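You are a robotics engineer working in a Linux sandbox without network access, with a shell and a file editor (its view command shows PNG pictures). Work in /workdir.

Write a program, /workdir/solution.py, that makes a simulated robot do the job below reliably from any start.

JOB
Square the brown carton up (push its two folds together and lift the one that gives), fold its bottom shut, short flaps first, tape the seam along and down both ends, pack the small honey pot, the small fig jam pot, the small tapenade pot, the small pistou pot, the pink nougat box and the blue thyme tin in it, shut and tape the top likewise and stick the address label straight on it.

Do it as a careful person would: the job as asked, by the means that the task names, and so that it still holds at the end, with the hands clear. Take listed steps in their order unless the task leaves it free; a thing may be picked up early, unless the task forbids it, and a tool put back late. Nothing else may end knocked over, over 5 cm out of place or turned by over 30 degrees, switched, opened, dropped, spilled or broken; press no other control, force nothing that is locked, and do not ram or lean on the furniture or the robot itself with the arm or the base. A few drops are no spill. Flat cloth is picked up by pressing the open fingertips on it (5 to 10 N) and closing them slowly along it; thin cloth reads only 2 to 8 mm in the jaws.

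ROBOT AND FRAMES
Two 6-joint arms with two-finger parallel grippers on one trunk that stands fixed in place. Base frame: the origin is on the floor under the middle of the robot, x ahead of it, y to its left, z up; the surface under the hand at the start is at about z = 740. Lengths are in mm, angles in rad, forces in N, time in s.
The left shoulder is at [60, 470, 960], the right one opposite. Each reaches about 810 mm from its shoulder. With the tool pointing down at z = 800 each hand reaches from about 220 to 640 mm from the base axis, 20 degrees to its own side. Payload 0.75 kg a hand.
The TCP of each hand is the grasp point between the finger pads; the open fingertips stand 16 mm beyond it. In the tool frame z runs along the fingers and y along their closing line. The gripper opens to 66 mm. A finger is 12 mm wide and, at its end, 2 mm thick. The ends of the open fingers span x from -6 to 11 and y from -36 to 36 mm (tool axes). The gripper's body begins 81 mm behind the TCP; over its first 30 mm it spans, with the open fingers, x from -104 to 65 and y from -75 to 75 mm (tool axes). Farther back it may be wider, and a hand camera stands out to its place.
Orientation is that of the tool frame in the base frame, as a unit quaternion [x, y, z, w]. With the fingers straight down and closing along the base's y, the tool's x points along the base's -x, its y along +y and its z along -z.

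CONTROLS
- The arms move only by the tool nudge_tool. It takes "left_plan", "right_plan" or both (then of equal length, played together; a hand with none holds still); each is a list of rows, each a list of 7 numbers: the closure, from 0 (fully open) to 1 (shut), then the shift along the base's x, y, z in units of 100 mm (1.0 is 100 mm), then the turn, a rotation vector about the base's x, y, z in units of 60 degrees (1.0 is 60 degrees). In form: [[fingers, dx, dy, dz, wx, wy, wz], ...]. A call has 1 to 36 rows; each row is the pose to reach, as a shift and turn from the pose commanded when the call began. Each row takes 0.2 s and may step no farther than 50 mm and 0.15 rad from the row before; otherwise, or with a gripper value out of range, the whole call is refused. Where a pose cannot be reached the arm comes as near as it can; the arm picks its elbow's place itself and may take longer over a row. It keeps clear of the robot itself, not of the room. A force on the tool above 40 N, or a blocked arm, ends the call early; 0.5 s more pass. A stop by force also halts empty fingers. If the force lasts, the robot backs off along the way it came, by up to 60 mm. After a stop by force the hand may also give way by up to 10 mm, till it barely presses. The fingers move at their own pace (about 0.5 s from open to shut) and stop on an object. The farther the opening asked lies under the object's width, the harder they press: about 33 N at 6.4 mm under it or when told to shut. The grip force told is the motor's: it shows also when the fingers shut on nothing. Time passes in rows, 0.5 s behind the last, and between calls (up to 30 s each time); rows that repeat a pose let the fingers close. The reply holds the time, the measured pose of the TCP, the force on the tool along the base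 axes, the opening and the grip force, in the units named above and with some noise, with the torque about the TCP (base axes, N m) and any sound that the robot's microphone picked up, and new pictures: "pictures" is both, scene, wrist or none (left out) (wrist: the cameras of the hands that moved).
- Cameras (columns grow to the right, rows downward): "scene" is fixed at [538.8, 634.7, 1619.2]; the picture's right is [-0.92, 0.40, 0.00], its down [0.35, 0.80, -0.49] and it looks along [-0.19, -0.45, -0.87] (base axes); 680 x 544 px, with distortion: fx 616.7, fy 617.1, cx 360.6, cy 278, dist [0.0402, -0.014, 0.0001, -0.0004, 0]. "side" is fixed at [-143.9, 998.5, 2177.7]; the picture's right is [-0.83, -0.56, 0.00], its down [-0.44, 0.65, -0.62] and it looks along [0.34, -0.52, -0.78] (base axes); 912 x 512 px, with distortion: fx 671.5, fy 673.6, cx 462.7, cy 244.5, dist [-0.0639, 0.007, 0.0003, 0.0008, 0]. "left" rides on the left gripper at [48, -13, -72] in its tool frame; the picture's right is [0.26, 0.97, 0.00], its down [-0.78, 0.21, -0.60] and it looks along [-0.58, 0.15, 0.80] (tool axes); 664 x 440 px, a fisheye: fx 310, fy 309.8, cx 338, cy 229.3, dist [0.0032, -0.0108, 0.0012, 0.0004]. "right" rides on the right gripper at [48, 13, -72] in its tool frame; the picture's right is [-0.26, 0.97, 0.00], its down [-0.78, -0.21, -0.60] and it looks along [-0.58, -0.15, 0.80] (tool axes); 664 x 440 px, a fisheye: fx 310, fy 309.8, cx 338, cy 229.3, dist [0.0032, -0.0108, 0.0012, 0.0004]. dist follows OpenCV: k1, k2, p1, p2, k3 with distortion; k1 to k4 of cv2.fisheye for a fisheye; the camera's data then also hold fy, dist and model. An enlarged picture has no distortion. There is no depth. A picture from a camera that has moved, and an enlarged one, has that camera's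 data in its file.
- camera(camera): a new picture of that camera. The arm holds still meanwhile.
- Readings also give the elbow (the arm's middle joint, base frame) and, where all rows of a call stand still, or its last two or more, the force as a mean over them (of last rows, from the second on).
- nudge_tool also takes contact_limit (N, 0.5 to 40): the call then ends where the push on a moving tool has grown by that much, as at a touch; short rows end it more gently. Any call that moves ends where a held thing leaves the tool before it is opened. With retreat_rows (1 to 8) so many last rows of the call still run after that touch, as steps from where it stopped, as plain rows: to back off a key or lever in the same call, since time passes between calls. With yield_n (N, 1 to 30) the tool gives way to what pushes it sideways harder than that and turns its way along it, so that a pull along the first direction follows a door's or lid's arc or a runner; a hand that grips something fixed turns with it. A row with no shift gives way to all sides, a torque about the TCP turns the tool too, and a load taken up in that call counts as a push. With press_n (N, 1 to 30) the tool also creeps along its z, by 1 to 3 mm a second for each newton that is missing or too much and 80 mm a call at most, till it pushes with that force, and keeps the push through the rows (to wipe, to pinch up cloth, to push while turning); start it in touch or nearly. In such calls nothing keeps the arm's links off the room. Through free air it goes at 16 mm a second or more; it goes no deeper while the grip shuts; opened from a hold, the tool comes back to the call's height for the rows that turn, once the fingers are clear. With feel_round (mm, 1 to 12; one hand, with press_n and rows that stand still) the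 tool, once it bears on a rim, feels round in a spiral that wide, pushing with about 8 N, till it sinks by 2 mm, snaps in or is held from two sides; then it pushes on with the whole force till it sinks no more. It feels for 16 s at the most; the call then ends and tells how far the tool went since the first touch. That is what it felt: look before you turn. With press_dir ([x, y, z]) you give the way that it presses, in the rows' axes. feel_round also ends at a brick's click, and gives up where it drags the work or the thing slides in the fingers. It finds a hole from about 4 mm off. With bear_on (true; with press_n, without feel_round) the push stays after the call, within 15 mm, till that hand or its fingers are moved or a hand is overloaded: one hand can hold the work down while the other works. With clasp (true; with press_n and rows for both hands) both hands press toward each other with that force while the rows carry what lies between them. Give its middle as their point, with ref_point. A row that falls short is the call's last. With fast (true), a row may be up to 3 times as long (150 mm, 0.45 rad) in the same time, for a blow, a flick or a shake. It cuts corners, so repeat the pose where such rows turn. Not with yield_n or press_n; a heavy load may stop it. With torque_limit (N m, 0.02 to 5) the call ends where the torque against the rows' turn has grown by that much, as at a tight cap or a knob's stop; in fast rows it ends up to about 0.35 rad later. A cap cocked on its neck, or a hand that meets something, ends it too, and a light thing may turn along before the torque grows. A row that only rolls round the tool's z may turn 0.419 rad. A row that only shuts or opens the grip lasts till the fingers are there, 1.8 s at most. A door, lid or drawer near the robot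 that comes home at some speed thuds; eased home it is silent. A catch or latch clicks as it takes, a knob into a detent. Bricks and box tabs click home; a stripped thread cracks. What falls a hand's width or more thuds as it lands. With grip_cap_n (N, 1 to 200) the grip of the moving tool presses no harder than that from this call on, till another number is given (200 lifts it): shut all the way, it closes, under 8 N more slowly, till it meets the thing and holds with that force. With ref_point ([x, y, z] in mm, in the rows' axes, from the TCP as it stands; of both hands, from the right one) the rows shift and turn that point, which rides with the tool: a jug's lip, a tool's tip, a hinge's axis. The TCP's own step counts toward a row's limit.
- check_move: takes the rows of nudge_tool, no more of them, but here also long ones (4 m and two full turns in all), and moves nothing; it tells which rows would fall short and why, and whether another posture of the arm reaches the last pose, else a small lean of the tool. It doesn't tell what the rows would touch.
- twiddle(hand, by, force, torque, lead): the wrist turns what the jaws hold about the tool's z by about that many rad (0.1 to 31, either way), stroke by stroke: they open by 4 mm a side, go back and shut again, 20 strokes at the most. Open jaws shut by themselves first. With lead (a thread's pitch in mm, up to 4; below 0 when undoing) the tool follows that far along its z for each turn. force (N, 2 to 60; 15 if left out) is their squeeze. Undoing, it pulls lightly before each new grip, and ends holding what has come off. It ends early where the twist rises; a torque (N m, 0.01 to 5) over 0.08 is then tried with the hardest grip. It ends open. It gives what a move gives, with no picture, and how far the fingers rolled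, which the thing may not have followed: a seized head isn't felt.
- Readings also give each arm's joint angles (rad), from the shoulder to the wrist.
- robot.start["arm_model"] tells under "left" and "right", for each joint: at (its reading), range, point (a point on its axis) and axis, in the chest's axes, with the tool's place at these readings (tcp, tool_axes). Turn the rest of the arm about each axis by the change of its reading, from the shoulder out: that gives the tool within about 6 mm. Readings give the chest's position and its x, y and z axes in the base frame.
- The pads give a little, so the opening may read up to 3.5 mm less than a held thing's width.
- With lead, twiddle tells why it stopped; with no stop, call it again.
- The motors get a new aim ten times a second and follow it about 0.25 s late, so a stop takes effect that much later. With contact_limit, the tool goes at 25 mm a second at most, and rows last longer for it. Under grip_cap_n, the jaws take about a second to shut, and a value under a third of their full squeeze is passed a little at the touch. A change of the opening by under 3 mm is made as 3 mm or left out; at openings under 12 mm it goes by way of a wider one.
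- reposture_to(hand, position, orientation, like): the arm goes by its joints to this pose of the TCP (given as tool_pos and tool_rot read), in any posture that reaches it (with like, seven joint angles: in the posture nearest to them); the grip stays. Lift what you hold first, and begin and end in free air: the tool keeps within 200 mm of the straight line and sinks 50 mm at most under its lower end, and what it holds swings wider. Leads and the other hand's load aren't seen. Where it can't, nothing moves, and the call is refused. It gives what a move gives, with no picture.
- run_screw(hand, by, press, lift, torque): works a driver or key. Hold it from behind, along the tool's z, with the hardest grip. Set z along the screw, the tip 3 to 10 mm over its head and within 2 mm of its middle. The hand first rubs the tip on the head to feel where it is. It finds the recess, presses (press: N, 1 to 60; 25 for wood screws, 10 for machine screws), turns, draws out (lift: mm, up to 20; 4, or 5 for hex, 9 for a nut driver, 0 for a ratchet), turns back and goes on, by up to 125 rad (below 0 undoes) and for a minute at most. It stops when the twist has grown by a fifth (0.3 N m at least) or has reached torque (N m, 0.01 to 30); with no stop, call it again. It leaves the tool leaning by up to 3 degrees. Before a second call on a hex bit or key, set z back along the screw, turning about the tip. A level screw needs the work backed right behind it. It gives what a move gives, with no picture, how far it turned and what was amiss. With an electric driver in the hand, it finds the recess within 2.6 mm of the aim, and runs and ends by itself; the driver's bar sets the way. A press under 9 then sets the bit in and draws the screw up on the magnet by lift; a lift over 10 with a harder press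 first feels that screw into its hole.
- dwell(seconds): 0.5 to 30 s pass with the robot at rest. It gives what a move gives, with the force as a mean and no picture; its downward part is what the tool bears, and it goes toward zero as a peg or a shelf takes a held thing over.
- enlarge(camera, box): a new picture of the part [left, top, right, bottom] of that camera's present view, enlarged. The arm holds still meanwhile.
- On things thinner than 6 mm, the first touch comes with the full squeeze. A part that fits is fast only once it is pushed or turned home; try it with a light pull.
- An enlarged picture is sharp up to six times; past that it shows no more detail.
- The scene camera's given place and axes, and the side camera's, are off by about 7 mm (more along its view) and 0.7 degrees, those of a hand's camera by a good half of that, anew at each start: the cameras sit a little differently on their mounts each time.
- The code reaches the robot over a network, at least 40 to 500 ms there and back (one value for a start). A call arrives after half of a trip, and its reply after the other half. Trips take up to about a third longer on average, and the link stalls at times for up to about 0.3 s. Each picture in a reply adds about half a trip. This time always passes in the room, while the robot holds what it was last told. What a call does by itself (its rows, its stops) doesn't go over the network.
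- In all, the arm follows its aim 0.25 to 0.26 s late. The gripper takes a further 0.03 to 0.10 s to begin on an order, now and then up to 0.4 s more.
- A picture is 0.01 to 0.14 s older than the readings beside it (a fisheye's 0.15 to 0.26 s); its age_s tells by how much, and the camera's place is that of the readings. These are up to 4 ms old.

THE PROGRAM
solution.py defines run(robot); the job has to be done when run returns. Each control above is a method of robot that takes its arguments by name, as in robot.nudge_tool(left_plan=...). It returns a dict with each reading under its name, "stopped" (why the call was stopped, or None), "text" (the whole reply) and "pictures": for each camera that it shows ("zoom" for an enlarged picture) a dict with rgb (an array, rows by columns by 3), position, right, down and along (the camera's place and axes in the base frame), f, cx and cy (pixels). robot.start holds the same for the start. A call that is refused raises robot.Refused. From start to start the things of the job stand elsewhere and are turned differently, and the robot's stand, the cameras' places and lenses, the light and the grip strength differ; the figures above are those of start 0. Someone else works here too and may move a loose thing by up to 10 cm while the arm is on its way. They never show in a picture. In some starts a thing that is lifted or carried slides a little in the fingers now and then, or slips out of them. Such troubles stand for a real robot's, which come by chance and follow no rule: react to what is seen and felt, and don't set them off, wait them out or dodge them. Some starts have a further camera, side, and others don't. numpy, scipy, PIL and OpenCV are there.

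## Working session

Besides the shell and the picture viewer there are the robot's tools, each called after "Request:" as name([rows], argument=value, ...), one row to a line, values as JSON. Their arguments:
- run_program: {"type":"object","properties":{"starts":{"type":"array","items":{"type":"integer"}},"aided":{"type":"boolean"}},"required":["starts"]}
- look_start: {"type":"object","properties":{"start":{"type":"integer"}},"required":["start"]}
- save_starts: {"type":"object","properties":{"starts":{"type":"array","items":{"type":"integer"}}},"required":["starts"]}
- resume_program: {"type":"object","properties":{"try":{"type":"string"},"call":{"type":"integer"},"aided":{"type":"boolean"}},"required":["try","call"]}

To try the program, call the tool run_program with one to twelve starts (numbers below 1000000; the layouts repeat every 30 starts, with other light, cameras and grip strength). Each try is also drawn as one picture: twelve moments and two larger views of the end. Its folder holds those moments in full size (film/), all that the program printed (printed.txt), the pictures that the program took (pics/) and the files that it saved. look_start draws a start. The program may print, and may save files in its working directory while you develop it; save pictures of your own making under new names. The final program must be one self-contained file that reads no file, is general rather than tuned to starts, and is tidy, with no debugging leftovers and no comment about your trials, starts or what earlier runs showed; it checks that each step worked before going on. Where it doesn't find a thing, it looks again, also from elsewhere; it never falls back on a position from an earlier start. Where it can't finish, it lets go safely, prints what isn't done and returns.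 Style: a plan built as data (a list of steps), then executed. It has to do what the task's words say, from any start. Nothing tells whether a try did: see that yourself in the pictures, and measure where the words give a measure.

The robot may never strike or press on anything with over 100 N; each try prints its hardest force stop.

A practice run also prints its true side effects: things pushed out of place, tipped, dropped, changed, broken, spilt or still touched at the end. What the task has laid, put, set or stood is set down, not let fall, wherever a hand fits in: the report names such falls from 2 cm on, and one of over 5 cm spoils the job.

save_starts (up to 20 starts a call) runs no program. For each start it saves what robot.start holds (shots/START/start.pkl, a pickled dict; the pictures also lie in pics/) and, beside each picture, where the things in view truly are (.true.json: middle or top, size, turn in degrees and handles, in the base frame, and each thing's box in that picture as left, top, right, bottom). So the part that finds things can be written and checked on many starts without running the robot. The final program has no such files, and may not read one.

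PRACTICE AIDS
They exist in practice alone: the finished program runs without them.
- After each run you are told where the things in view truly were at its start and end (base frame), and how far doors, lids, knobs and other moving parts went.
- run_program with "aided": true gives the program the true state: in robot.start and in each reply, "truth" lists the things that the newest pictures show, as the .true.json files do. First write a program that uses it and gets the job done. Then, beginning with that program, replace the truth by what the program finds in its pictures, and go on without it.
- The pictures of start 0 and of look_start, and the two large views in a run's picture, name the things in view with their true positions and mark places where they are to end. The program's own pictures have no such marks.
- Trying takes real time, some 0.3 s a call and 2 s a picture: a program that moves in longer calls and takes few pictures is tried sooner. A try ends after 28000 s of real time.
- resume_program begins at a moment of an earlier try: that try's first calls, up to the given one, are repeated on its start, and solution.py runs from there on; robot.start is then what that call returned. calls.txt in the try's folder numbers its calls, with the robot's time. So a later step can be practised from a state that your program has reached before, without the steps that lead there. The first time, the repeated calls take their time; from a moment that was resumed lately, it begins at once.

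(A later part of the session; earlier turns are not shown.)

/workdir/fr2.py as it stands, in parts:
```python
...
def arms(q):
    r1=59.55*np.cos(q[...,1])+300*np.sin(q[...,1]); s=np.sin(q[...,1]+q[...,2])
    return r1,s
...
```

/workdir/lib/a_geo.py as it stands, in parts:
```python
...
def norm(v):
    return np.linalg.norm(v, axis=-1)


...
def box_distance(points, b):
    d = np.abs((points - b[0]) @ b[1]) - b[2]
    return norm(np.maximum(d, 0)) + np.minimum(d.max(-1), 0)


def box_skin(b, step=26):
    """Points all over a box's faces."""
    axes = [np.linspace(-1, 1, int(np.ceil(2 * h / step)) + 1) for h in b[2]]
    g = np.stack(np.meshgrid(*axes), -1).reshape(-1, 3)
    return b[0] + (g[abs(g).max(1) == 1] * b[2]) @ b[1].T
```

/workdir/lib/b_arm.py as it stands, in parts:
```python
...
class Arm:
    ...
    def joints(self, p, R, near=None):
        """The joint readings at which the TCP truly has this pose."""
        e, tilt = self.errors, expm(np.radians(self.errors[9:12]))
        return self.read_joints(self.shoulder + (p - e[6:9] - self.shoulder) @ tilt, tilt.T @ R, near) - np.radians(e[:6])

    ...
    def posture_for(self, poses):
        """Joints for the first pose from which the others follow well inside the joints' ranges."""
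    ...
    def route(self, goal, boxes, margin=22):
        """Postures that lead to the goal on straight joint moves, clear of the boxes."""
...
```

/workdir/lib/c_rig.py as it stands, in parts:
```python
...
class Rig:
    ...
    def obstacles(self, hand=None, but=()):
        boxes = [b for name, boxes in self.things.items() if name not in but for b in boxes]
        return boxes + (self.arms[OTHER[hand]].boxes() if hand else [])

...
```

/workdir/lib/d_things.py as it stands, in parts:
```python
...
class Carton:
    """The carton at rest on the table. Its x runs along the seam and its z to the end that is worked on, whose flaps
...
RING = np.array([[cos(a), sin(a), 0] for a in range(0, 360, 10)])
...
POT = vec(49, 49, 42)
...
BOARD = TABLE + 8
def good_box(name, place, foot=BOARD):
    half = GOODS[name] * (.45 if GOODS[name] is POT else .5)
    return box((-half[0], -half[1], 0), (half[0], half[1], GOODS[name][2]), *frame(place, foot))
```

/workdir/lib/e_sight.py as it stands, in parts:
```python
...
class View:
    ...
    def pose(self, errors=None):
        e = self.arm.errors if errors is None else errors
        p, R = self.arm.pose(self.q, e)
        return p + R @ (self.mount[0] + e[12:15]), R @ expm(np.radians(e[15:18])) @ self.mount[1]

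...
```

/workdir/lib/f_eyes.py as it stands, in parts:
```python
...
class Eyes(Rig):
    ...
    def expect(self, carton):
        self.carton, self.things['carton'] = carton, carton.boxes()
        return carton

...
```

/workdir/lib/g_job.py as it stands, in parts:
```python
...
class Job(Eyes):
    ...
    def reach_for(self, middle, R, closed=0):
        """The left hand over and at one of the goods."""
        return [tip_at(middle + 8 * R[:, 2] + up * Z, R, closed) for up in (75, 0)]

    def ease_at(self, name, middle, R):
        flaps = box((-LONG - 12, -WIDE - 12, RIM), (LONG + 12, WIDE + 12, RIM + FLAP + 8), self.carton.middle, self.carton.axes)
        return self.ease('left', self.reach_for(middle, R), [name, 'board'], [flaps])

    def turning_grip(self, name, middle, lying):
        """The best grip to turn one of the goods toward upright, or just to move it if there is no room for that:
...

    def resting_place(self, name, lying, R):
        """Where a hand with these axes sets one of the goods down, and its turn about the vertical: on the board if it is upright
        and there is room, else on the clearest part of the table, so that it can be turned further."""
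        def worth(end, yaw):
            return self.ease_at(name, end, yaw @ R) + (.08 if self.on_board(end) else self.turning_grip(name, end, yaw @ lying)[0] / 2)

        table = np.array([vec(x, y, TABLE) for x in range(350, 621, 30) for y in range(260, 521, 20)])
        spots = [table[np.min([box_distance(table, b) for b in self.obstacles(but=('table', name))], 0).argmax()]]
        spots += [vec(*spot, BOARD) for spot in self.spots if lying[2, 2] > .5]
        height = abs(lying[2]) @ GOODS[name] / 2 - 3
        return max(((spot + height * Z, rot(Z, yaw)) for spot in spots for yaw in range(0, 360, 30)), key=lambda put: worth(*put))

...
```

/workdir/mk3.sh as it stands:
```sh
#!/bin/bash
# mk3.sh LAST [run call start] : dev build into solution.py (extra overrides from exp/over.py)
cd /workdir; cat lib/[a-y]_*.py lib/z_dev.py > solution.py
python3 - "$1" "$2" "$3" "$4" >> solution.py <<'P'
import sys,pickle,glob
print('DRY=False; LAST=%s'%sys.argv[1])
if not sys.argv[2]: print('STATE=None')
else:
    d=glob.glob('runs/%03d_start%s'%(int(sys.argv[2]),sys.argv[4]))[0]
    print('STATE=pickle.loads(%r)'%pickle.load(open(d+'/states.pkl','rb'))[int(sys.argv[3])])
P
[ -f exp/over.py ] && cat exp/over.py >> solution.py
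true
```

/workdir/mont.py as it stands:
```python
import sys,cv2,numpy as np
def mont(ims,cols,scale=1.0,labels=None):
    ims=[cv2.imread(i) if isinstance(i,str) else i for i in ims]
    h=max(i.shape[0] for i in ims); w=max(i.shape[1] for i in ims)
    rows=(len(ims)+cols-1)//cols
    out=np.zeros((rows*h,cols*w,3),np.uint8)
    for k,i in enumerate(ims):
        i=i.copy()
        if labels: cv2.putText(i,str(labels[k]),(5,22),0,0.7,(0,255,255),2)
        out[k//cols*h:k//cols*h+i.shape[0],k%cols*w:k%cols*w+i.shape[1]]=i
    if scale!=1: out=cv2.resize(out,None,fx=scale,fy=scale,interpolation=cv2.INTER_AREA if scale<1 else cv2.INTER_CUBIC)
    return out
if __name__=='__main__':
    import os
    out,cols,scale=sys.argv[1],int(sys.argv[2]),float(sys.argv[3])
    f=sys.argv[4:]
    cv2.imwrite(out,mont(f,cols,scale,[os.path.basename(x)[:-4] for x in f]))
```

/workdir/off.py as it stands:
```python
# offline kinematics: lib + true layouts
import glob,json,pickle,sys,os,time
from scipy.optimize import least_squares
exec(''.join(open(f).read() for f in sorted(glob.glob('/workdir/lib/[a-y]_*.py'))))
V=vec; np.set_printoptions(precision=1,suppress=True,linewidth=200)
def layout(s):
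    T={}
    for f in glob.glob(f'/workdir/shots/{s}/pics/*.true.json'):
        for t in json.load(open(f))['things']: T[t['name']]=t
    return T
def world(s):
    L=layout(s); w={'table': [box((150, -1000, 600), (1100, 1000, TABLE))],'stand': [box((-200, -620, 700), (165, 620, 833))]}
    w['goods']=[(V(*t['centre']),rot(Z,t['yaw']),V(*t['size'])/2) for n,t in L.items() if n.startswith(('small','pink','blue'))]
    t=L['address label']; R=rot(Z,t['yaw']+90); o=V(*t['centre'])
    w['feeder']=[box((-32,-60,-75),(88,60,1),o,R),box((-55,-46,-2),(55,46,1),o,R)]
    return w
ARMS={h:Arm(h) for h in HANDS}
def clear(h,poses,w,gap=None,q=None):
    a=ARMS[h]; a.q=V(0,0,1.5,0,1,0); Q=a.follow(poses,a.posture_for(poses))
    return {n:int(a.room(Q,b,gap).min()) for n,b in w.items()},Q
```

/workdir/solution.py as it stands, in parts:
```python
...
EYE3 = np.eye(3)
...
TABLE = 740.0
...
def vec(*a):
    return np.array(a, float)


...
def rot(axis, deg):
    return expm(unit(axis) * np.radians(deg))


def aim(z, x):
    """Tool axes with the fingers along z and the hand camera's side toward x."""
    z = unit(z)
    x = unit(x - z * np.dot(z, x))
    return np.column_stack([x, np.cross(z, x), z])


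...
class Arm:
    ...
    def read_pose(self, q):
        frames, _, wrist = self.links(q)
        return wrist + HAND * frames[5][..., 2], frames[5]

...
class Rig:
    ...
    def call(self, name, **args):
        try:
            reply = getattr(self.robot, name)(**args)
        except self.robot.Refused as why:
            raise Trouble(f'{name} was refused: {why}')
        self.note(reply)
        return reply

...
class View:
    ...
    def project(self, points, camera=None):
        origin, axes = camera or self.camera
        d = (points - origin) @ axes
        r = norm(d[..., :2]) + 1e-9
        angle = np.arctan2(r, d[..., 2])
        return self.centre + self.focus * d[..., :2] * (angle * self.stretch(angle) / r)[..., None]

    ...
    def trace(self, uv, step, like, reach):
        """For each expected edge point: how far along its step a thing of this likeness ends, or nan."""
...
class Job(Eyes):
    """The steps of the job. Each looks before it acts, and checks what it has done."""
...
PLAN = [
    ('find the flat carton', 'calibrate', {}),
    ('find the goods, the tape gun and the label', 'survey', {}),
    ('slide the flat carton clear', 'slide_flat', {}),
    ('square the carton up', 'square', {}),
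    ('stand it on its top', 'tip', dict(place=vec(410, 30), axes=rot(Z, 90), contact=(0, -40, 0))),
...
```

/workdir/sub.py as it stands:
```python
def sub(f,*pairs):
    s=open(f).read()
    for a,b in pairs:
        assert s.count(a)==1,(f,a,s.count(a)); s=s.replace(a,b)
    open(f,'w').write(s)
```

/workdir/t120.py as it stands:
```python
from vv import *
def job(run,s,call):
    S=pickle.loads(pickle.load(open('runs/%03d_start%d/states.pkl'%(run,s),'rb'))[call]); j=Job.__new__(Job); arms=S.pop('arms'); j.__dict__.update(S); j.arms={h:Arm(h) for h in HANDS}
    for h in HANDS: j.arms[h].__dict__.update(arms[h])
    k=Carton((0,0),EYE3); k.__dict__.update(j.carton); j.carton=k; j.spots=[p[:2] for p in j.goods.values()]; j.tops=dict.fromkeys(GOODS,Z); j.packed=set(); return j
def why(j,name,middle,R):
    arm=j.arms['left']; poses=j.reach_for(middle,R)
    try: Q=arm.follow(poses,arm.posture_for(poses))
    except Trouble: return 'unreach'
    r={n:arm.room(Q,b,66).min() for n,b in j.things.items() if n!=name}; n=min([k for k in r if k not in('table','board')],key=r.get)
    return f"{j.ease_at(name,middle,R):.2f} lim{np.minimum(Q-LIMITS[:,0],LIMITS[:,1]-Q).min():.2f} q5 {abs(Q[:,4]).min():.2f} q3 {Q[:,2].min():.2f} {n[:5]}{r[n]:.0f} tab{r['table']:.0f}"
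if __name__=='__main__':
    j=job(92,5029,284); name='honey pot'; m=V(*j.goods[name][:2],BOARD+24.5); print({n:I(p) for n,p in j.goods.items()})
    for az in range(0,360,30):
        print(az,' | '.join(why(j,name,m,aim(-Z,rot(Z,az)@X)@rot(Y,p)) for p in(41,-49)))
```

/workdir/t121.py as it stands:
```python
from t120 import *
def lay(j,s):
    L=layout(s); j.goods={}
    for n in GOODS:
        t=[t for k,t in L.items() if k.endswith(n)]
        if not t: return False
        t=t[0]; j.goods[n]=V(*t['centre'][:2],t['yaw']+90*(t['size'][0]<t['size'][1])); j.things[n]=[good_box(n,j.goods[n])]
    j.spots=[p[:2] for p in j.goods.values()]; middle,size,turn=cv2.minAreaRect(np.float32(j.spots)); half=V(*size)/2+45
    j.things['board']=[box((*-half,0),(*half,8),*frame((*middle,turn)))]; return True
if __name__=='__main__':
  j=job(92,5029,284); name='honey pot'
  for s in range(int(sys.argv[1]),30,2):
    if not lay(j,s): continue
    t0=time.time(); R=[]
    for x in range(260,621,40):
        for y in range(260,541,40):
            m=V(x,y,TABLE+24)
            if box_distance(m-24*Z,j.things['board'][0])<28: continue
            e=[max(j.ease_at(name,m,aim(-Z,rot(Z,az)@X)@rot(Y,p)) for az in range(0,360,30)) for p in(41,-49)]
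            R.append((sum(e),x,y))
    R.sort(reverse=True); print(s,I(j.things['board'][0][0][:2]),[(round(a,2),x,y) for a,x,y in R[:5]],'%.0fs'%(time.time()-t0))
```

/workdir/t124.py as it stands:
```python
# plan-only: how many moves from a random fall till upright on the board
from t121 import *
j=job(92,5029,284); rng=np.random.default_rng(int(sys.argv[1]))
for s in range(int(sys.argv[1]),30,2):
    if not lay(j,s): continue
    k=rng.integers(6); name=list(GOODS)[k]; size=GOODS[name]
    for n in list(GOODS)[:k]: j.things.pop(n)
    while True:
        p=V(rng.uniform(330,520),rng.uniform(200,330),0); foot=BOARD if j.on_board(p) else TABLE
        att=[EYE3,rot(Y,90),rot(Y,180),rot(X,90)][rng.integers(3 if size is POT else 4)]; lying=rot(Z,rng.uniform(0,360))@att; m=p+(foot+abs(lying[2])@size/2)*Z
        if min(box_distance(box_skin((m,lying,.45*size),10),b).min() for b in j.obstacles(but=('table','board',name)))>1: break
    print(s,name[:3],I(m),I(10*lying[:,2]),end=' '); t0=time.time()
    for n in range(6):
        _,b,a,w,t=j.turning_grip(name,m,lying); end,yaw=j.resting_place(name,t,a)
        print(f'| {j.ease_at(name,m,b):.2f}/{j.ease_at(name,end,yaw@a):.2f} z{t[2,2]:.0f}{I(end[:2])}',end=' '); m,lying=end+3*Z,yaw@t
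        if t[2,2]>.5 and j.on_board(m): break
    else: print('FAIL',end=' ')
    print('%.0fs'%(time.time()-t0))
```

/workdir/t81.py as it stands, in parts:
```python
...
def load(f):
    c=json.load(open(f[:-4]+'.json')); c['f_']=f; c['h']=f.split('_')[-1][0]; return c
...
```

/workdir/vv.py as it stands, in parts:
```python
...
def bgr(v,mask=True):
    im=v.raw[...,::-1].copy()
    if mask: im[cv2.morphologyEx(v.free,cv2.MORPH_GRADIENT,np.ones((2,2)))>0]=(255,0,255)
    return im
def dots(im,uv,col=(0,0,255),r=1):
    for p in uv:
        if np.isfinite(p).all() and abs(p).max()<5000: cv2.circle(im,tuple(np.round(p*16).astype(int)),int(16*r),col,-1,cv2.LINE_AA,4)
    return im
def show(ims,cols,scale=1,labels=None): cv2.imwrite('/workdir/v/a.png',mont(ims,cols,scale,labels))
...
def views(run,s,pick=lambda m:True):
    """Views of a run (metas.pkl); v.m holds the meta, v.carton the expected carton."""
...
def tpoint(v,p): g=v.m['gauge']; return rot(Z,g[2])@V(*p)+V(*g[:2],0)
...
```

```bash
cd /workdir && export OMP_NUM_THREADS=1 && python3 - <<'E'
from sub import sub
sub('lib/g_job.py',
("""        table = np.array([vec(x, y, TABLE) for x in range(350, 621, 30) for y in range(260, 521, 20)])
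""","""        table = np.array([vec(x, y, TABLE) for x in range(350, 571, 20) for y in range(260, 541, 20) if x - y < 250])
"""))
sub('t124.py',("rng=np.random.default_rng(int(sys.argv[1]))","rng=np.random.default_rng(int(sys.argv[2]))"),("    print(s,name[:3]","    if lying[2,2]>.5: continue\n    print(s,name[:3]"))
E
(python3 t124.py 0 5 > /tmp/a0.txt 2>&1 &); python3 t124.py 1 1 ; sleep 20; cat /tmp/a0.txt
```

```text
1 tap [511,219,764] [9,-3,0] | -0.00/-0.02 z0[350,260] | -0.00/-0.00 z0[350,260] | -0.00/-0.00 z0[350,260] | -0.00/-0.00 z0[350,260] | -0.00/-0.00 z0[350,260] | -0.00/-0.00 z0[350,260] FAIL 8s
5 pis [335,298,764] [-10,-2,0] | -0.03/-0.00 z1[541,444] 7s
7 nou [480,239,775] [-10,3,0] | -0.00/-0.00 z0[350,540] | -0.00/-0.00 z1[499,408] 2s
11 hon [383,263,761] [0,0,-10] | -0.00/-0.00 z0[350,280] | -0.03/-0.03 z1[466,483] 9s
13 nou [468,270,760] [10,2,0] | -0.05/-0.00 z0[570,340] | -0.00/-0.00 z-0[570,340] | -0.00/-0.00 z1[346,492] 2s
17 tap [473,219,764] [4,-9,0] | -0.05/-0.00 z0[570,540] | -0.00/-0.00 z0[570,540] | -0.00/-0.00 z1[516,375] 7s
19 hon [480,225,761] [0,0,-10] | -0.01/-0.00 z-0[350,540] | -0.04/-0.00 z1[350,540] | -0.00/-0.00 z1[502,315] 15s
21 tap [497,261,764] [10,0,0] | -0.00/-0.00 z0[570,540] | -0.00/-0.00 z1[534,410] 6s
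23 fig [453,294,772] [-2,10,0] | -0.00/-0.00 z0[570,540] | -0.00/-0.02 z1[445,290] 6s
25 thy [371,283,770] [-2,-10,0] | -0.00/-0.00 z0[570,540] | -0.00/-0.00 z0[570,540] | -0.00/-0.00 z1[357,478] 2s
27 nou [359,263,775] [-9,5,0] | -0.00/-0.00 z0[350,260] | -0.00/-0.00 z0[350,260] | -0.00/-0.00 z0[350,260] | -0.00/-0.00 z0[350,260] | -0.00/-0.00 z0[350,260] | -0.00/-0.00 z0[350,260] FAIL 7s
29 thy [442,203,771] [9,-5,0] | -0.36/-0.00 z0[570,540] | -0.00/-0.00 z1[518,345] 1s
0 nou [484,267,760] [10,2,0] | -0.00/-0.00 z0[350,540] | -0.00/-0.00 z0[350,540] | -0.00/-0.00 z1[521,449] 2s
6 fig [515,317,764] [6,-8,0] | -0.00/-0.00 z0[490,260] | -0.00/-0.00 z0[490,260] | -0.00/-0.00 z0[490,260] | -0.00/-0.00 z0[490,260] | -0.00/-0.00 z0[490,260] | -0.00/-0.00 z0[490,260] FAIL 7s
8 hon [424,288,764] [9,4,0] | -0.04/-0.00 z1[397,388] 8s
10 thy [382,314,765] [0,0,-10] | -0.00/-0.00 z-0[570,540] | -0.00/-0.00 z-0[570,540] | -0.00/-0.00 z1[317,321] 2s
12 tap [495,230,761] [0,0,-10] | -0.00/-0.00 z-0[350,260] | -0.00/-0.00 z-0[350,260] | -0.00/-0.00 z-0[350,260] | -0.00/-0.00 z-0[350,260] | -0.00/-0.00 z-0[350,260] | -0.00/-0.00 z-0[350,260] FAIL 8s
14 thy [334,292,762] [0,-10,0] | -0.00/-0.00 z0[350,540] | -0.00/-0.00 z1[389,308] 2s
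16 hon [413,226,764] [-5,9,0] | -0.23/-0.00 z0[570,340] | -0.00/-0.00 z1[375,471] 7s
18 fig [390,219,761] [0,0,-10] | -0.00/-0.00 z-0[350,540] | -0.00/-0.00 z1[346,368] 8s
20 pis [482,231,764] [-4,9,0] | -0.00/-0.00 z0[570,540] | -0.00/-0.00 z1[548,367] 5s
22 hon [426,266,761] [0,0,-10] | -0.01/-0.06 z0[350,260] | -0.00/-0.00 z0[350,260] | -0.03/-0.01 z1[428,504] 11s
26 tap [511,252,764] [9,-4,0] | -0.15/-0.00 z0[350,540] | -0.00/-0.00 z1[511,495] 7s
28 fig [376,296,772] [-5,-9,0] | -0.00/-0.00 z0[570,540] | -0.00/-0.00 z1[415,289] 6s
```

```bash
cd /workdir && export OMP_NUM_THREADS=1 && python3 - <<'E'
from sub import sub
sub('lib/g_job.py',
("""        table = np.array([vec(x, y, TABLE) for x in range(350, 571, 20) for y in range(260, 541, 20) if x - y < 250])
        spots = [table[np.min([box_distance(table, b) for b in self.obstacles(but=('table', name))], 0).argmax()]]
        spots += [vec(*spot, BOARD) for spot in self.spots if lying[2, 2] > .5]
""","""        spots = [self.open_spot(name)] + [vec(*spot, BOARD) for spot in self.spots if lying[2, 2] > .5]
"""),
("""    def resting_place(self, name, lying, R):
""","""    def open_spot(self, name):
        \"\"\"The free place on the table at which the left hand can lean in the most ways.\"\"\"
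        def ways(spot):
            return sum(self.ease_at(name, spot + 20 * Z, aim(-Z, out) @ rot(Y, pitch)) > -.02 for out in RING[::3] for pitch in (41, 0, -49))

        spots = np.array([vec(x, y, TABLE) for x in range(350, 591, 30) for y in range(270, 541, 30)])
        return max(spots[np.min([box_distance(spots, b) for b in self.obstacles(but=('table', name))], 0) > 45], key=ways)

    def resting_place(self, name, lying, R):
"""),("else on the clearest part of the table,","else on an open part of the table,"))
E
(python3 t124.py 0 5 > /tmp/a0.txt 2>&1 &); python3 t124.py 1 1 ; sleep 30; cat /tmp/a0.txt
```

```text
1 tap [511,219,764] [9,-3,0] | -0.00/-0.00 z0[530,540] | -0.04/-0.00 z1[563,401] 8s
5 pis [335,298,764] [-10,-2,0] | -0.03/-0.00 z1[541,444] 6s
7 nou [480,239,775] [-10,3,0] | -0.00/-0.00 z0[440,510] | -0.00/-0.00 z1[499,408] 5s
11 hon [383,263,761] [0,0,-10] | -0.00/-0.00 z0[350,510] | -0.00/-0.00 z0[350,510] | -0.00/-0.03 z1[466,483] 14s
13 nou [468,270,760] [10,2,0] | -0.05/-0.00 z0[530,420] | -0.00/-0.00 z0[530,420] | -0.00/-0.00 z1[346,492] 10s
17 tap [473,219,764] [4,-9,0] | -0.05/-0.00 z0[440,540] | -0.00/-0.00 z1[516,375] 11s
19 hon [480,225,761] [0,0,-10] | -0.01/-0.00 z-0[350,540] | -0.04/-0.00 z1[350,540] | -0.00/-0.00 z1[502,315] 15s
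21 tap [497,261,764] [10,0,0] | -0.00/-0.00 z0[440,540] | -0.00/-0.00 z1[534,410] 9s
23 fig [453,294,772] [-2,10,0] | -0.00/-0.00 z0[530,540] | -0.00/-0.02 z1[445,290] 11s
25 thy [371,283,770] [-2,-10,0] | -0.00/-0.00 z0[560,390] | -0.00/-0.00 z0[560,390] | -0.00/-0.00 z1[357,478] 7s
27 nou [359,263,775] [-9,5,0] | -0.00/-0.00 z0[350,330] | -0.00/-0.00 z1[430,389] 6s
29 thy [442,203,771] [9,-5,0] | -0.36/-0.00 z0[500,540] | -0.00/-0.00 z1[518,345] 4s
0 nou [484,267,760] [10,2,0] | -0.00/-0.00 z0[440,540] | -0.00/-0.00 z0[440,540] | -0.00/-0.00 z1[521,449] 5s
6 fig [515,317,764] [6,-8,0] | -0.00/-0.00 z0[590,540] | -0.00/-0.00 z1[494,508] 8s
8 hon [424,288,764] [9,4,0] | -0.04/-0.00 z1[397,388] 9s
10 thy [382,314,765] [0,0,-10] | -0.00/-0.00 z-0[500,540] | -0.00/-0.00 z1[317,321] 6s
12 tap [495,230,761] [0,0,-10] | -0.00/-0.00 z-0[500,540] | -0.05/-0.00 z1[304,417] 11s
14 thy [334,292,762] [0,-10,0] | -0.00/-0.00 z0[440,510] | -0.00/-0.00 z1[389,308] 5s
16 hon [413,226,764] [-5,9,0] | -0.23/-0.00 z0[590,540] | -0.00/-0.00 z1[375,471] 10s
18 fig [390,219,761] [0,0,-10] | -0.00/-0.00 z-0[410,540] | -0.00/-0.01 z1[346,368] 10s
20 pis [482,231,764] [-4,9,0] | -0.00/-0.00 z0[440,510] | -0.00/-0.00 z1[548,367] 12s
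22 hon [426,266,761] [0,0,-10] | -0.01/-0.00 z0[590,540] | -0.00/-0.00 z0[590,540] | -0.00/-0.01 z1[428,504] 12s
26 tap [511,252,764] [9,-4,0] | -0.15/-0.00 z0[410,540] | -0.00/-0.00 z1[511,495] 9s
28 fig [376,296,772] [-5,-9,0] | -0.00/-0.00 z0[530,540] | -0.00/-0.00 z1[415,289] 10s
```

```bash
cd /workdir && export OMP_NUM_THREADS=1 && (echo SEED=1; cat exp/drop.py) > exp/over.py; ./mk3.sh 21 92 284 5029 && python3 -c "import ast;ast.parse(open('solution.py').read())" && echo ok
```

```text
ok
```

Request:
resume_program(try="092_start5029", call=284, aided=true)

```text
start 5029: the program ran to its end; ended at 956 s after 178 calls; force stops 0; side effects: none; picture: runs/110_start5029/film.png
truly, at the start (base frame, mm): brown carton middle [421.0, 94.0, 742.0], turned -81.0 degrees; small honey pot middle [502.0, 315.0, 769.0], turned 172.0 degrees; brown carton inside top [382.0, 88.0, 838.0], turned -81.0 degrees; small fig jam pot middle [415.0, 326.0, 769.0], turned 172.0 degrees; small tapenade pot middle [513.0, 396.0, 769.0], turned 172.0 degrees; small pistou pot middle [426.0, 408.0, 769.0], turned 172.0 degrees; pink nougat box middle [524.0, 477.0, 762.0], turned 172.0 degrees; blue thyme tin middle [437.0, 489.0, 765.0], turned 172.0 degrees; address label middle [498.0, -314.0, 815.0], turned -90.0 degrees; brown carton left bottom flap middle [331.0, 91.0, 749.0], turned to 0.0 degrees (shut 90.0, open 0.0); brown carton front bottom flap middle [329.0, 80.0, 742.0], turned to 0.0 degrees (shut 90.0, open 0.0); brown carton back bottom flap middle [358.0, -108.0, 752.0], turned to 0.0 degrees (shut 90.0, open 0.0); brown carton left wall middle [420.0, 104.0, 749.0], turned to 2.0 degrees (shut 90.0, open 0.0); brown carton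 right bottom flap middle [363.0, -117.0, 745.0], turned to -0.0 degrees (shut 90.0, open 0.0); brown carton back wall middle [450.0, -93.0, 752.0], turned to 178.0 degrees (shut 90.0, open 0.0); brown carton right wall middle [452.0, -104.0, 745.0], turned to 2.0 degrees (shut 90.0, open 0.0)
truly, at the end (base frame, mm): brown carton middle [396.0, 174.0, 787.0], turned 1.0 degrees; small honey pot middle [352.0, 508.0, 764.0], turned 171.0 degrees; small fig jam pot middle [415.0, 326.0, 769.0], turned 172.0 degrees; small tapenade pot middle [513.0, 396.0, 769.0], turned 172.0 degrees; small pistou pot middle [426.0, 408.0, 769.0], turned 172.0 degrees; pink nougat box middle [524.0, 477.0, 762.0], turned 172.0 degrees; blue thyme tin middle [437.0, 489.0, 765.0], turned 172.0 degrees; address label middle [498.0, -314.0, 815.0], turned -90.0 degrees; brown carton front top flap middle [396.0, 173.0, 881.0], turned to 1.2 degrees (shut 90.0, open 0.0); red tape gun middle [422.0, -450.0, 769.0], turned 1.0 degrees; preserves board middle [469.0, 402.0, 744.0], turned 172.0 degrees; label feeder middle [526.0, -314.0, 777.0], turned -90.0 degrees; brown carton left top flap middle [293.0, 76.0, 877.0], turned to 0.0 degrees (shut 90.0, open 0.0); brown carton right top flap middle [506.0, 78.0, 877.0], turned to 1.1 degrees (shut 90.0, open 0.0); brown carton left wall middle [293.0, 76.0, 787.0], turned to 88.7 degrees (shut 90.0, open 0.0); brown carton back top flap middle [403.0, -20.0, 881.0], turned to 0.1 degrees (shut 90.0, open 0.0)
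truly, parts that move: brown carton left bottom flap turns from 90 (shut) to 0 (open) degrees: 0 at the start, 0 to 89.9 on the way, 89.9 at the end; brown carton front bottom flap turns from 90 (shut) to 0 (open) degrees: 0 at the start, 0 to 90.1 on the way, 90.1 at the end; brown carton back bottom flap turns from 90 (shut) to 0 (open) degrees: 0 at the start, 0 to 90.1 on the way, 90.1 at the end; brown carton left wall turns from 90 (shut) to 0 (open) degrees: 2 at the start, 2 to 88.7 on the way, 88.7 at the end; brown carton right bottom flap turns from 90 (shut) to 0 (open) degrees: -0 at the start, -0 to 89.9 on the way, 89.9 at the end; brown carton back wall turns from 90 (shut) to 0 (open) degrees: 178 at the start, 91.3 to 178 on the way, 91.3 at the end; brown carton right wall turns from 90 (shut) to 0 (open) degrees: 2 at the start, 2 to 88.7 on the way, 88.7 at the end; brown carton front top flap turns from 90 (shut) to 0 (open) degrees: 1.2 at the start, 1.2 to 1.2 on the way, 1.2 at the end
15#284 Could not pack the honey pot: dropped [489,221,765]t90.
(honey pot unseen #308) (honey pot unseen #311) (honey pot unseen #314) (honey pot unseen #317) (honey pot err [0,6,0] #320) 
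 TURN [489,221,765]t90 <280#323 [-5,2,7][-3,-10,0]> <40#326 [-1,-1,-1][-2,-10,0]> <40#331 -> grip[-1,-7,-7]>[-1,-7,-7] e-0.01/-0.01 -> [337,511,765]t90 [-2,-10,0] #340

 TURN [337,511,765]t90 <280#343 [-2,-6,7][10,-1,0]> <40#347 [-2,-1,-1][-2,-10,0]> <40#352 -> grip[1,7,-7]>[-1,-6,-8] e-0.00/-0.01 Could not pack the honey pot: reposture_to was refused: it found no way there; nothing moved.

 TURN [341,509,765]t90 <280#368 -> <280#371 -> (honey pot err [-2,-8,0] #374) <280#374 [-2,-8,4][0,0,10]> <40#377 [-2,-1,-1][-2,-10,0]> <40#381 [-2,-2,-1][2,10,0]> grip[1,7,-7]>[-1,-6,-8] e-0.00/-0.01 Could not pack the honey pot: reposture_to was refused: it found no way there; nothing moved.

 TURN [340,509,765]t90 <280#397 -> <280#400 -> (honey pot err [-2,-7,0] #403) <280#403 [-2,-7,4][0,0,10]> <40#406 [-1,-1,-1][-2,-10,0]> <40#410 -> grip[1,7,-7]>[-1,-6,-8] e-0.00/-0.01 Could not pack the honey pot: reposture_to was refused: it found no way there; nothing moved.

 TURN [342,508,765]t90 <280#426 -> <280#429 [134,-346,7][5,9,0]> <40#432 -> (honey pot err [-2,-8,0] #437) <280#437 [-2,-8,4][0,0,10]> <40#440 [-1,-2,-1][-2,-10,0]> <40#445 -> grip[1,7,-7]>[-1,-6,-8] e-0.00/-0.01 Could not pack the honey pot: reposture_to was refused: it found no way there; nothing moved.
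GAVE UP 15 451
```

```bash
cd /workdir && export OMP_NUM_THREADS=1 && cp old/solution101.py solution.py; grep -n "reposture" runs/110_start5029/calls.txt | sed -n '1,200p' | awk -F: '$1>=345 && $1<=365' | cut -c1-260; python3 - <<'E'
import pickle,numpy as np
np.set_printoptions(precision=2,suppress=True)
T=pickle.load(open('/workdir/runs/110_start5029/trace.pkl','rb'))
for t in T:
    if 352<=t['n']<=360: print(t['n'],t['name'],np.round(t['pose']['left'][0]),t['pose']['left'][1][:,2],t['pose']['left'][1][:,0],np.round(t['force']['left']),t['gap']['left'])
E
cat > t126.py <<'E'
from vv import *
ims=[];L=[]
for v in views(int(sys.argv[1]),int(sys.argv[2])):
    if str(v.n) not in sys.argv[3:]: continue
    name=PLAN[v.m['step']][2]['name']; t=[t for n,t in v.m['truth'].items() if n.endswith(name)]; im=bgr(v)
    if t: dots(im,v.project(tpoint(v,t[0]['centre'])[None]),r=2)
    ims.append(cv2.resize(im,(442,293))); L.append(str(v.n))
show(ims,3,1,L)
E
python3 t126.py 110 5029 331 352 410 368 371 429
```

```text
345:345 693.6 s reposture_to
348:348 699.4 s reposture_to
349:349 702.0 s reposture_to
356:356 723.0 s reposture_to
363:363 737.8 s reposture_to
352 camera [338. 507. 847.] [ 0.13  0.74 -0.66] [-0.11 -0.65 -0.76] [1. 0. 3.] 65.9
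353 nudge_tool [334. 511. 771.] [ 0.11  0.75 -0.65] [-0.11 -0.64 -0.76] [-3.  2.  5.] 65.9
354 nudge_tool [335. 510. 770.] [ 0.12  0.75 -0.65] [-0.11 -0.64 -0.76] [-4.  1.  3.] 48.4
355 nudge_tool [335. 510. 843.] [ 0.11  0.75 -0.65] [-0.11 -0.64 -0.76] [-1.  1. -7.] 48.4
356 reposture_to [557. 413. 939.] [ 0.78  0.06 -0.62] [-0.03 -0.99 -0.13] [ 1. -1. -5.] 48.4
357 nudge_tool [338. 508. 774.] [ 0.12  0.75 -0.65] [-0.11 -0.64 -0.76] [-3.  2.  3.] 48.4
358 nudge_tool [339. 508. 772.] [ 0.13  0.75 -0.65] [-0.11 -0.64 -0.76] [-4.  2.  4.] 65.9
359 nudge_tool [340. 509. 772.] [ 0.13  0.75 -0.65] [-0.12 -0.64 -0.76] [-4.  0.  2.] 65.9
360 nudge_tool [335. 484. 826.] [ 0.13  0.74 -0.66] [-0.12 -0.65 -0.75] [-0.  2. -6.] 65.9
```

View /workdir/v/a.png

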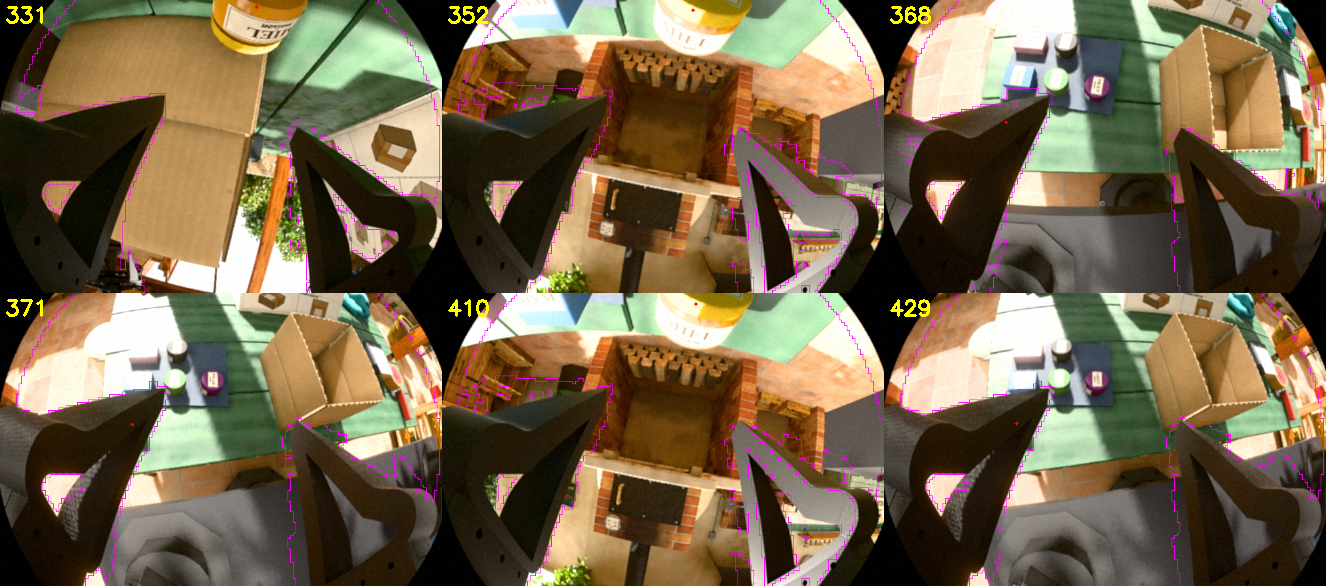

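```bash
cd /workdir && export OMP_NUM_THREADS=1 && sed -n 354,358p runs/110_start5029/calls.txt; cat > t127.py <<'E'
from t121 import *
j=job(92,5029,284); name='honey pot'; arm=j.arms['left']
M=pickle.load(open('runs/110_start5029/metas.pkl','rb')); arm.q=M[352]['q']['left']; m=V(339,510,764); lying=aim(V(-2,-10,0),Z)
g=j.turning_grip(name,m,lying); end,yaw=j.resting_place(name,g[4],g[2]); print(I(10*g[1][:,2]),I(10*(yaw@g[2])[:,2]),I(end))
j.things.pop(name); arm.grip=1; way=j.reach_for(end,yaw@g[2],1); goal=arm.posture_for(way); print(I(np.degrees(arm.q)),I(np.degrees(goal)),[I(np.degrees(q)) for q in arm.joints(*way[0][:2])])
way=arm.route(goal,j.obstacles('left')); print([I(np.degrees(q)) for q in way])
while way:
    p=arm.pose(np.linspace(arm.q,way[0],15))[0]; d,s=norm(p-np.linspace(p[0],p[-1],15)).max(),min(p[0,2],p[-1,2])-p[:,2].min()
    if d>130 or s>30: way.insert(0,(arm.q+way[0])/2); continue
    arm.q=way.pop(0); print(I(np.degrees(arm.q)),I(p[-1]),round(d),round(s))
E
python3 t127.py
```

```text
354 719.0 s nudge_tool
355 720.8 s nudge_tool
356 723.0 s reposture_to
357 728.4 s nudge_tool
358 729.9 s nudge_tool
[1,7,-7] [-1,-6,-8] [526,475,766]
[25,13,137,121,-62,-34] [-15,43,75,34,84,51] ['[-15,43,75,34,84,51]', '[-15,43,75,-146,-85,-129]']
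['[-15,43,75,34,84,51]']
[5,28,106,78,11,9] [602,393,846] 45 17
[-15,43,75,34,84,51] [528,483,845] 50 1
```

```bash
cd /workdir && export OMP_NUM_THREADS=1 && cat > t127.py <<'E'
from t121 import *
j=job(92,5029,284); name='honey pot'; arm=j.arms['left']
M=pickle.load(open('runs/110_start5029/metas.pkl','rb')); T={t['n']:t for t in pickle.load(open('runs/110_start5029/trace.pkl','rb'))}
k=Carton((0,0),EYE3); k.__dict__.update(M[352]['carton']); j.expect(k)
for n,p in M[352]['goods'].items(): j.things[n]=[good_box(n,p)]
q=M[352]['q']['left']; arm.q=arm.joints(*T[355]['pose']['left'],q); print('356:',I(np.degrees(arm.joints(*T[356]['pose']['left'])[0])),I(np.degrees(arm.joints(*T[356]['pose']['left'])[1])))
p,R=T[353]['goal']['left']; m=p+R@V(3.5,0,8); lying=aim(-V(R[0,2],R[1,2],0),Z)
g=j.turning_grip(name,m,lying); end,yaw=j.resting_place(name,g[4],g[2]); print(I(10*g[1][:,2]),I(10*(yaw@g[2])[:,2]),I(end))
arm.cargo=(box_skin((m,lying,.45*POT),15)-p)@R; arm.load=(.1,16*Z)
j.things.pop(name); arm.grip=1; way=j.reach_for(end,yaw@g[2],1); goal=arm.posture_for(way); print(I(np.degrees(arm.q)),I(np.degrees(goal)),[I(np.degrees(q)) for q in arm.joints(*way[0][:2])])
way=arm.route(goal,j.obstacles('left')); print([I(np.degrees(q)) for q in way])
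while way:
    p=arm.pose(np.linspace(arm.q,way[0],15))[0]; d,s=norm(p-np.linspace(p[0],p[-1],15)).max(),min(p[0,2],p[-1,2])-p[:,2].min()
    if d>130 or s>30: way.insert(0,(arm.q+way[0])/2); continue
    arm.q=way.pop(0); print(I(np.degrees(arm.q)),I(p[-1]),round(d),round(s))
E
python3 t127.py
```

```text
356: [12,10,118,-83,12,170] [12,10,118,97,-13,-10]
[1,7,-7] [-1,-6,-8] [526,475,766]
[24,14,138,121,-62,-34] [-15,42,77,34,83,52] ['[-15,42,77,34,83,52]', '[-15,42,77,-146,-84,-128]']
['[12,9,118,96,-13,-9]', '[-15,42,77,34,83,52]']
[12,9,118,96,-13,-9] [560,414,949] 33 1
[-15,42,77,34,83,52] [528,483,845] 97 0
```

```bash
cd /workdir && export OMP_NUM_THREADS=1 && cat lib/[a-y]_*.py > solution.py && cat >> solution.py <<'E'
def run(robot):
    j=Job(robot); arm=j.arms['left']; q0=arm.q.copy(); print(np.degrees(q0).round())
    def to(q,tag):
        p,R=arm.read_pose(q)
        try: j.call('reposture_to',hand='left',position=p.tolist(),orientation=Rotation.from_matrix(R).as_quat().tolist(),like=np.insert(q,2,0).tolist()); print(tag,'ok',np.degrees(arm.q).round(),p.round()); return True
        except Trouble as t: print(tag,t,p.round())
    g=np.radians([-15,42,77,34,83,52.])
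    for tag,q in [('goal',g),('higher',g-np.radians([0,6,0,0,0,0])),('much higher',g-np.radians([0,15,0,0,0,0])),('.75',q0+.75*(g-q0)),('.5',q0+.5*(g-q0))]:
        if to(q,tag):
            if tag!='goal': to(g,'  then goal')
            break
E
```

```text
(no output)
```

Request:
resume_program(try="110_start5029", call=356)

```text
start 5029: the program ran to its end; ended at 724 s after 5 calls; force stops 0; side effects: pc honey is still touched; picture: runs/111_start5029/film.png
truly, at the start (base frame, mm): brown carton middle [421.0, 94.0, 742.0], turned -81.0 degrees; small honey pot middle [502.0, 315.0, 769.0], turned 172.0 degrees; brown carton inside top [382.0, 88.0, 838.0], turned -81.0 degrees; small fig jam pot middle [415.0, 326.0, 769.0], turned 172.0 degrees; small tapenade pot middle [513.0, 396.0, 769.0], turned 172.0 degrees; small pistou pot middle [426.0, 408.0, 769.0], turned 172.0 degrees; pink nougat box middle [524.0, 477.0, 762.0], turned 172.0 degrees; blue thyme tin middle [437.0, 489.0, 765.0], turned 172.0 degrees; address label middle [498.0, -314.0, 815.0], turned -90.0 degrees; brown carton left bottom flap middle [331.0, 91.0, 749.0], turned to 0.0 degrees (shut 90.0, open 0.0); brown carton front bottom flap middle [329.0, 80.0, 742.0], turned to 0.0 degrees (shut 90.0, open 0.0); brown carton back bottom flap middle [358.0, -108.0, 752.0], turned to 0.0 degrees (shut 90.0, open 0.0); brown carton left wall middle [420.0, 104.0, 749.0], turned to 2.0 degrees (shut 90.0, open 0.0); brown carton right bottom flap middle [363.0, -117.0, 745.0], turned to -0.0 degrees (shut 90.0, open 0.0); brown carton back wall middle [450.0, -93.0, 752.0], turned to 178.0 degrees (shut 90.0, open 0.0); brown carton right wall middle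 [452.0, -104.0, 745.0], turned to 2.0 degrees (shut 90.0, open 0.0)
truly, at the end (base frame, mm): brown carton middle [396.0, 174.0, 787.0], turned 1.0 degrees; small honey pot middle [560.0, 411.0, 938.0], turned 164.0 degrees; brown carton inside top [397.0, 77.0, 748.0], turned 1.0 degrees; small fig jam pot middle [415.0, 326.0, 769.0], turned 172.0 degrees; small tapenade pot middle [513.0, 396.0, 769.0], turned 172.0 degrees; small pistou pot middle [426.0, 408.0, 769.0], turned 172.0 degrees; pink nougat box middle [524.0, 477.0, 762.0], turned 172.0 degrees; blue thyme tin middle [437.0, 489.0, 765.0], turned 172.0 degrees; address label middle [498.0, -314.0, 815.0], turned -90.0 degrees; preserves board middle [469.0, 402.0, 744.0], turned 172.0 degrees; brown carton back top flap middle [403.0, -20.0, 881.0], turned to 0.1 degrees (shut 90.0, open 0.0); brown carton left top flap middle [293.0, 76.0, 877.0], turned to 0.0 degrees (shut 90.0, open 0.0); brown carton front top flap middle [396.0, 173.0, 881.0], turned to 1.2 degrees (shut 90.0, open 0.0); brown carton right top flap middle [506.0, 78.0, 877.0], turned to 1.1 degrees (shut 90.0, open 0.0); brown carton back wall middle [403.0, -20.0, 787.0], turned to 91.3 degrees (shut 90.0, open 0.0); brown carton left wall middle [293.0, 76.0, 787.0], turned to 88.7 degrees (shut 90.0, open 0.0)
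truly, parts that move: brown carton left bottom flap turns from 90 (shut) to 0 (open) degrees: 0 at the start, 0 to 89.9 on the way, 89.9 at the end; brown carton front bottom flap turns from 90 (shut) to 0 (open) degrees: 0 at the start, 0 to 90.1 on the way, 90.1 at the end; brown carton back bottom flap turns from 90 (shut) to 0 (open) degrees: 0 at the start, 0 to 0 on the way, 0 at the end; brown carton left wall turns from 90 (shut) to 0 (open) degrees: 2 at the start, 2 to 88.7 on the way, 88.7 at the end; brown carton right bottom flap turns from 90 (shut) to 0 (open) degrees: -0 at the start, -0 to 89.9 on the way, 89.9 at the end; brown carton back wall turns from 90 (shut) to 0 (open) degrees: 178 at the start, 91.3 to 178 on the way, 91.3 at the end; brown carton right wall turns from 90 (shut) to 0 (open) degrees: 2 at the start, 2 to 88.7 on the way, 88.7 at the end; brown carton front top flap turns from 90 (shut) to 0 (open) degrees: 1.2 at the start, 1.2 to 1.2 on the way, 1.2 at the end
[ 12.  10. 118.  97. -13. -10.]
goal reposture_to was refused: it found no way there; nothing moved [522. 479. 842.]
higher reposture_to was refused: it found no way there; nothing moved [532. 482. 890.]
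much higher reposture_to was refused: it found no way there; nothing moved [537. 483. 962.]
.75 reposture_to was refused: it found no way there; nothing moved [578. 412. 873.]
.5 reposture_to was refused: it found no way there; nothing moved [608. 379. 910.]
```

```bash
cd /workdir && export OMP_NUM_THREADS=1 && cat lib/[a-y]_*.py > solution.py && cat >> solution.py <<'E'
def run(robot):
    j=Job(robot); arm=j.arms['left']; q0=arm.q.copy()
    def to(q,tag,like=True):
        p,R=arm.read_pose(q)
        try: j.call('reposture_to',hand='left',position=p.tolist(),orientation=Rotation.from_matrix(R).as_quat().tolist(),**({'like':np.insert(q,2,0).tolist()} if like else {})); print(tag,'ok',np.degrees(arm.q).round(),end='; '); return True
        except Trouble as t: print(tag,'NO',end='; ')
    g=np.radians([-15,42,77,34,83,52.])
    for k,d in ((0,-10),(1,8),(2,-15),(3,-20),(4,30),(4,60),(5,30)):
        if to(q0+np.radians(d)*np.eye(6)[k],f'q{k+1}{d:+}'): to(q0,'back')
        print()
    for t in (.1,.25,.4): 
        if to(q0+t*(g-q0),f't{t}'): to(q0,'back')
    print(); to(g,'goal without like',False)
E
```

```text
(no output)
```

Request:
resume_program(try="110_start5029", call=356)

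```text
start 5029: the program ran to its end; ended at 745 s after 19 calls; force stops 0; side effects: pc honey is still touched; picture: runs/112_start5029/film.png
truly, at the start (base frame, mm): brown carton middle [421.0, 94.0, 742.0], turned -81.0 degrees; small honey pot middle [502.0, 315.0, 769.0], turned 172.0 degrees; brown carton inside top [382.0, 88.0, 838.0], turned -81.0 degrees; small fig jam pot middle [415.0, 326.0, 769.0], turned 172.0 degrees; small tapenade pot middle [513.0, 396.0, 769.0], turned 172.0 degrees; small pistou pot middle [426.0, 408.0, 769.0], turned 172.0 degrees; pink nougat box middle [524.0, 477.0, 762.0], turned 172.0 degrees; blue thyme tin middle [437.0, 489.0, 765.0], turned 172.0 degrees; address label middle [498.0, -314.0, 815.0], turned -90.0 degrees; brown carton left bottom flap middle [331.0, 91.0, 749.0], turned to 0.0 degrees (shut 90.0, open 0.0); brown carton front bottom flap middle [329.0, 80.0, 742.0], turned to 0.0 degrees (shut 90.0, open 0.0); brown carton back bottom flap middle [358.0, -108.0, 752.0], turned to 0.0 degrees (shut 90.0, open 0.0); brown carton left wall middle [420.0, 104.0, 749.0], turned to 2.0 degrees (shut 90.0, open 0.0); brown carton right bottom flap middle [363.0, -117.0, 745.0], turned to -0.0 degrees (shut 90.0, open 0.0); brown carton back wall middle [450.0, -93.0, 752.0], turned to 178.0 degrees (shut 90.0, open 0.0); brown carton right wall middle [452.0, -104.0, 745.0], turned to 2.0 degrees (shut 90.0, open 0.0)
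truly, at the end (base frame, mm): brown carton middle [396.0, 174.0, 787.0], turned 1.0 degrees; small honey pot middle [558.0, 413.0, 920.0], turned 165.0 degrees; brown carton inside top [397.0, 77.0, 748.0], turned 1.0 degrees; small fig jam pot middle [415.0, 326.0, 769.0], turned 172.0 degrees; small tapenade pot middle [513.0, 396.0, 769.0], turned 172.0 degrees; small pistou pot middle [426.0, 408.0, 769.0], turned 172.0 degrees; pink nougat box middle [524.0, 477.0, 762.0], turned 172.0 degrees; blue thyme tin middle [437.0, 489.0, 765.0], turned 172.0 degrees; address label middle [498.0, -314.0, 815.0], turned -90.0 degrees; preserves board middle [469.0, 402.0, 744.0], turned 172.0 degrees; brown carton back top flap middle [403.0, -20.0, 881.0], turned to 0.1 degrees (shut 90.0, open 0.0); brown carton left top flap middle [293.0, 76.0, 877.0], turned to 0.0 degrees (shut 90.0, open 0.0); brown carton front top flap middle [396.0, 173.0, 881.0], turned to 1.2 degrees (shut 90.0, open 0.0); brown carton right top flap middle [506.0, 78.0, 877.0], turned to 1.1 degrees (shut 90.0, open 0.0); brown carton back wall middle [403.0, -20.0, 787.0], turned to 91.3 degrees (shut 90.0, open 0.0); brown carton left wall middle [293.0, 76.0, 787.0], turned to 88.7 degrees (shut 90.0, open 0.0)
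truly, parts that move: brown carton left bottom flap turns from 90 (shut) to 0 (open) degrees: 0 at the start, 0 to 0 on the way, 0 at the end; brown carton front bottom flap turns from 90 (shut) to 0 (open) degrees: 0 at the start, 0 to 90.1 on the way, 90.1 at the end; brown carton back bottom flap turns from 90 (shut) to 0 (open) degrees: 0 at the start, 0 to 0 on the way, 0 at the end; brown carton left wall turns from 90 (shut) to 0 (open) degrees: 2 at the start, 2 to 88.7 on the way, 88.7 at the end; brown carton right bottom flap turns from 90 (shut) to 0 (open) degrees: -0 at the start, -0 to -0 on the way, -0 at the end; brown carton back wall turns from 90 (shut) to 0 (open) degrees: 178 at the start, 91.3 to 178 on the way, 91.3 at the end; brown carton right wall turns from 90 (shut) to 0 (open) degrees: 2 at the start, 2 to 88.7 on the way, 88.7 at the end; brown carton back top flap turns from 90 (shut) to 0 (open) degrees: 0.1 at the start, 0.1 to 0.1 on the way, 0.1 at the end
q1-10 ok [  2.  10. 118.  96. -13.  -9.]; back ok [ 12.  10. 118.  97. -13. -10.]; 
q2+8 ok [ 12.  18. 118.  98. -14. -10.]; back ok [ 12.  11. 118.  97. -13. -10.]; 
q3-15 ok [ 12.  11. 105.  96. -13.  -9.]; back ok [ 12.  11. 118.  95. -14.  -8.]; 
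q4-20 ok [ 12.  11. 119.  76. -13.  -9.]; back ok [ 12.  11. 119.  96. -13.  -9.]; 
q5+30 ok [ 12.  11. 119.  96.  16.  -9.]; back ok [ 12.  11. 118.  98. -13. -11.]; 
q5+60 NO; 
q6+30 ok [ 12.  11. 119.  99. -13.  18.]; back ok [ 12.  11. 119.  99. -13. -11.]; 
t0.1 ok [ 10.  13. 115.  94.  -4.  -7.]; back ok [ 12.  11. 118.  97. -13. -10.]; t0.25 ok [  6.  18. 109.  81.  10.   6.]; back ok [ 12.  11. 118.  97. -13. -10.]; t0.4 NO; 
goal without like NO;
```

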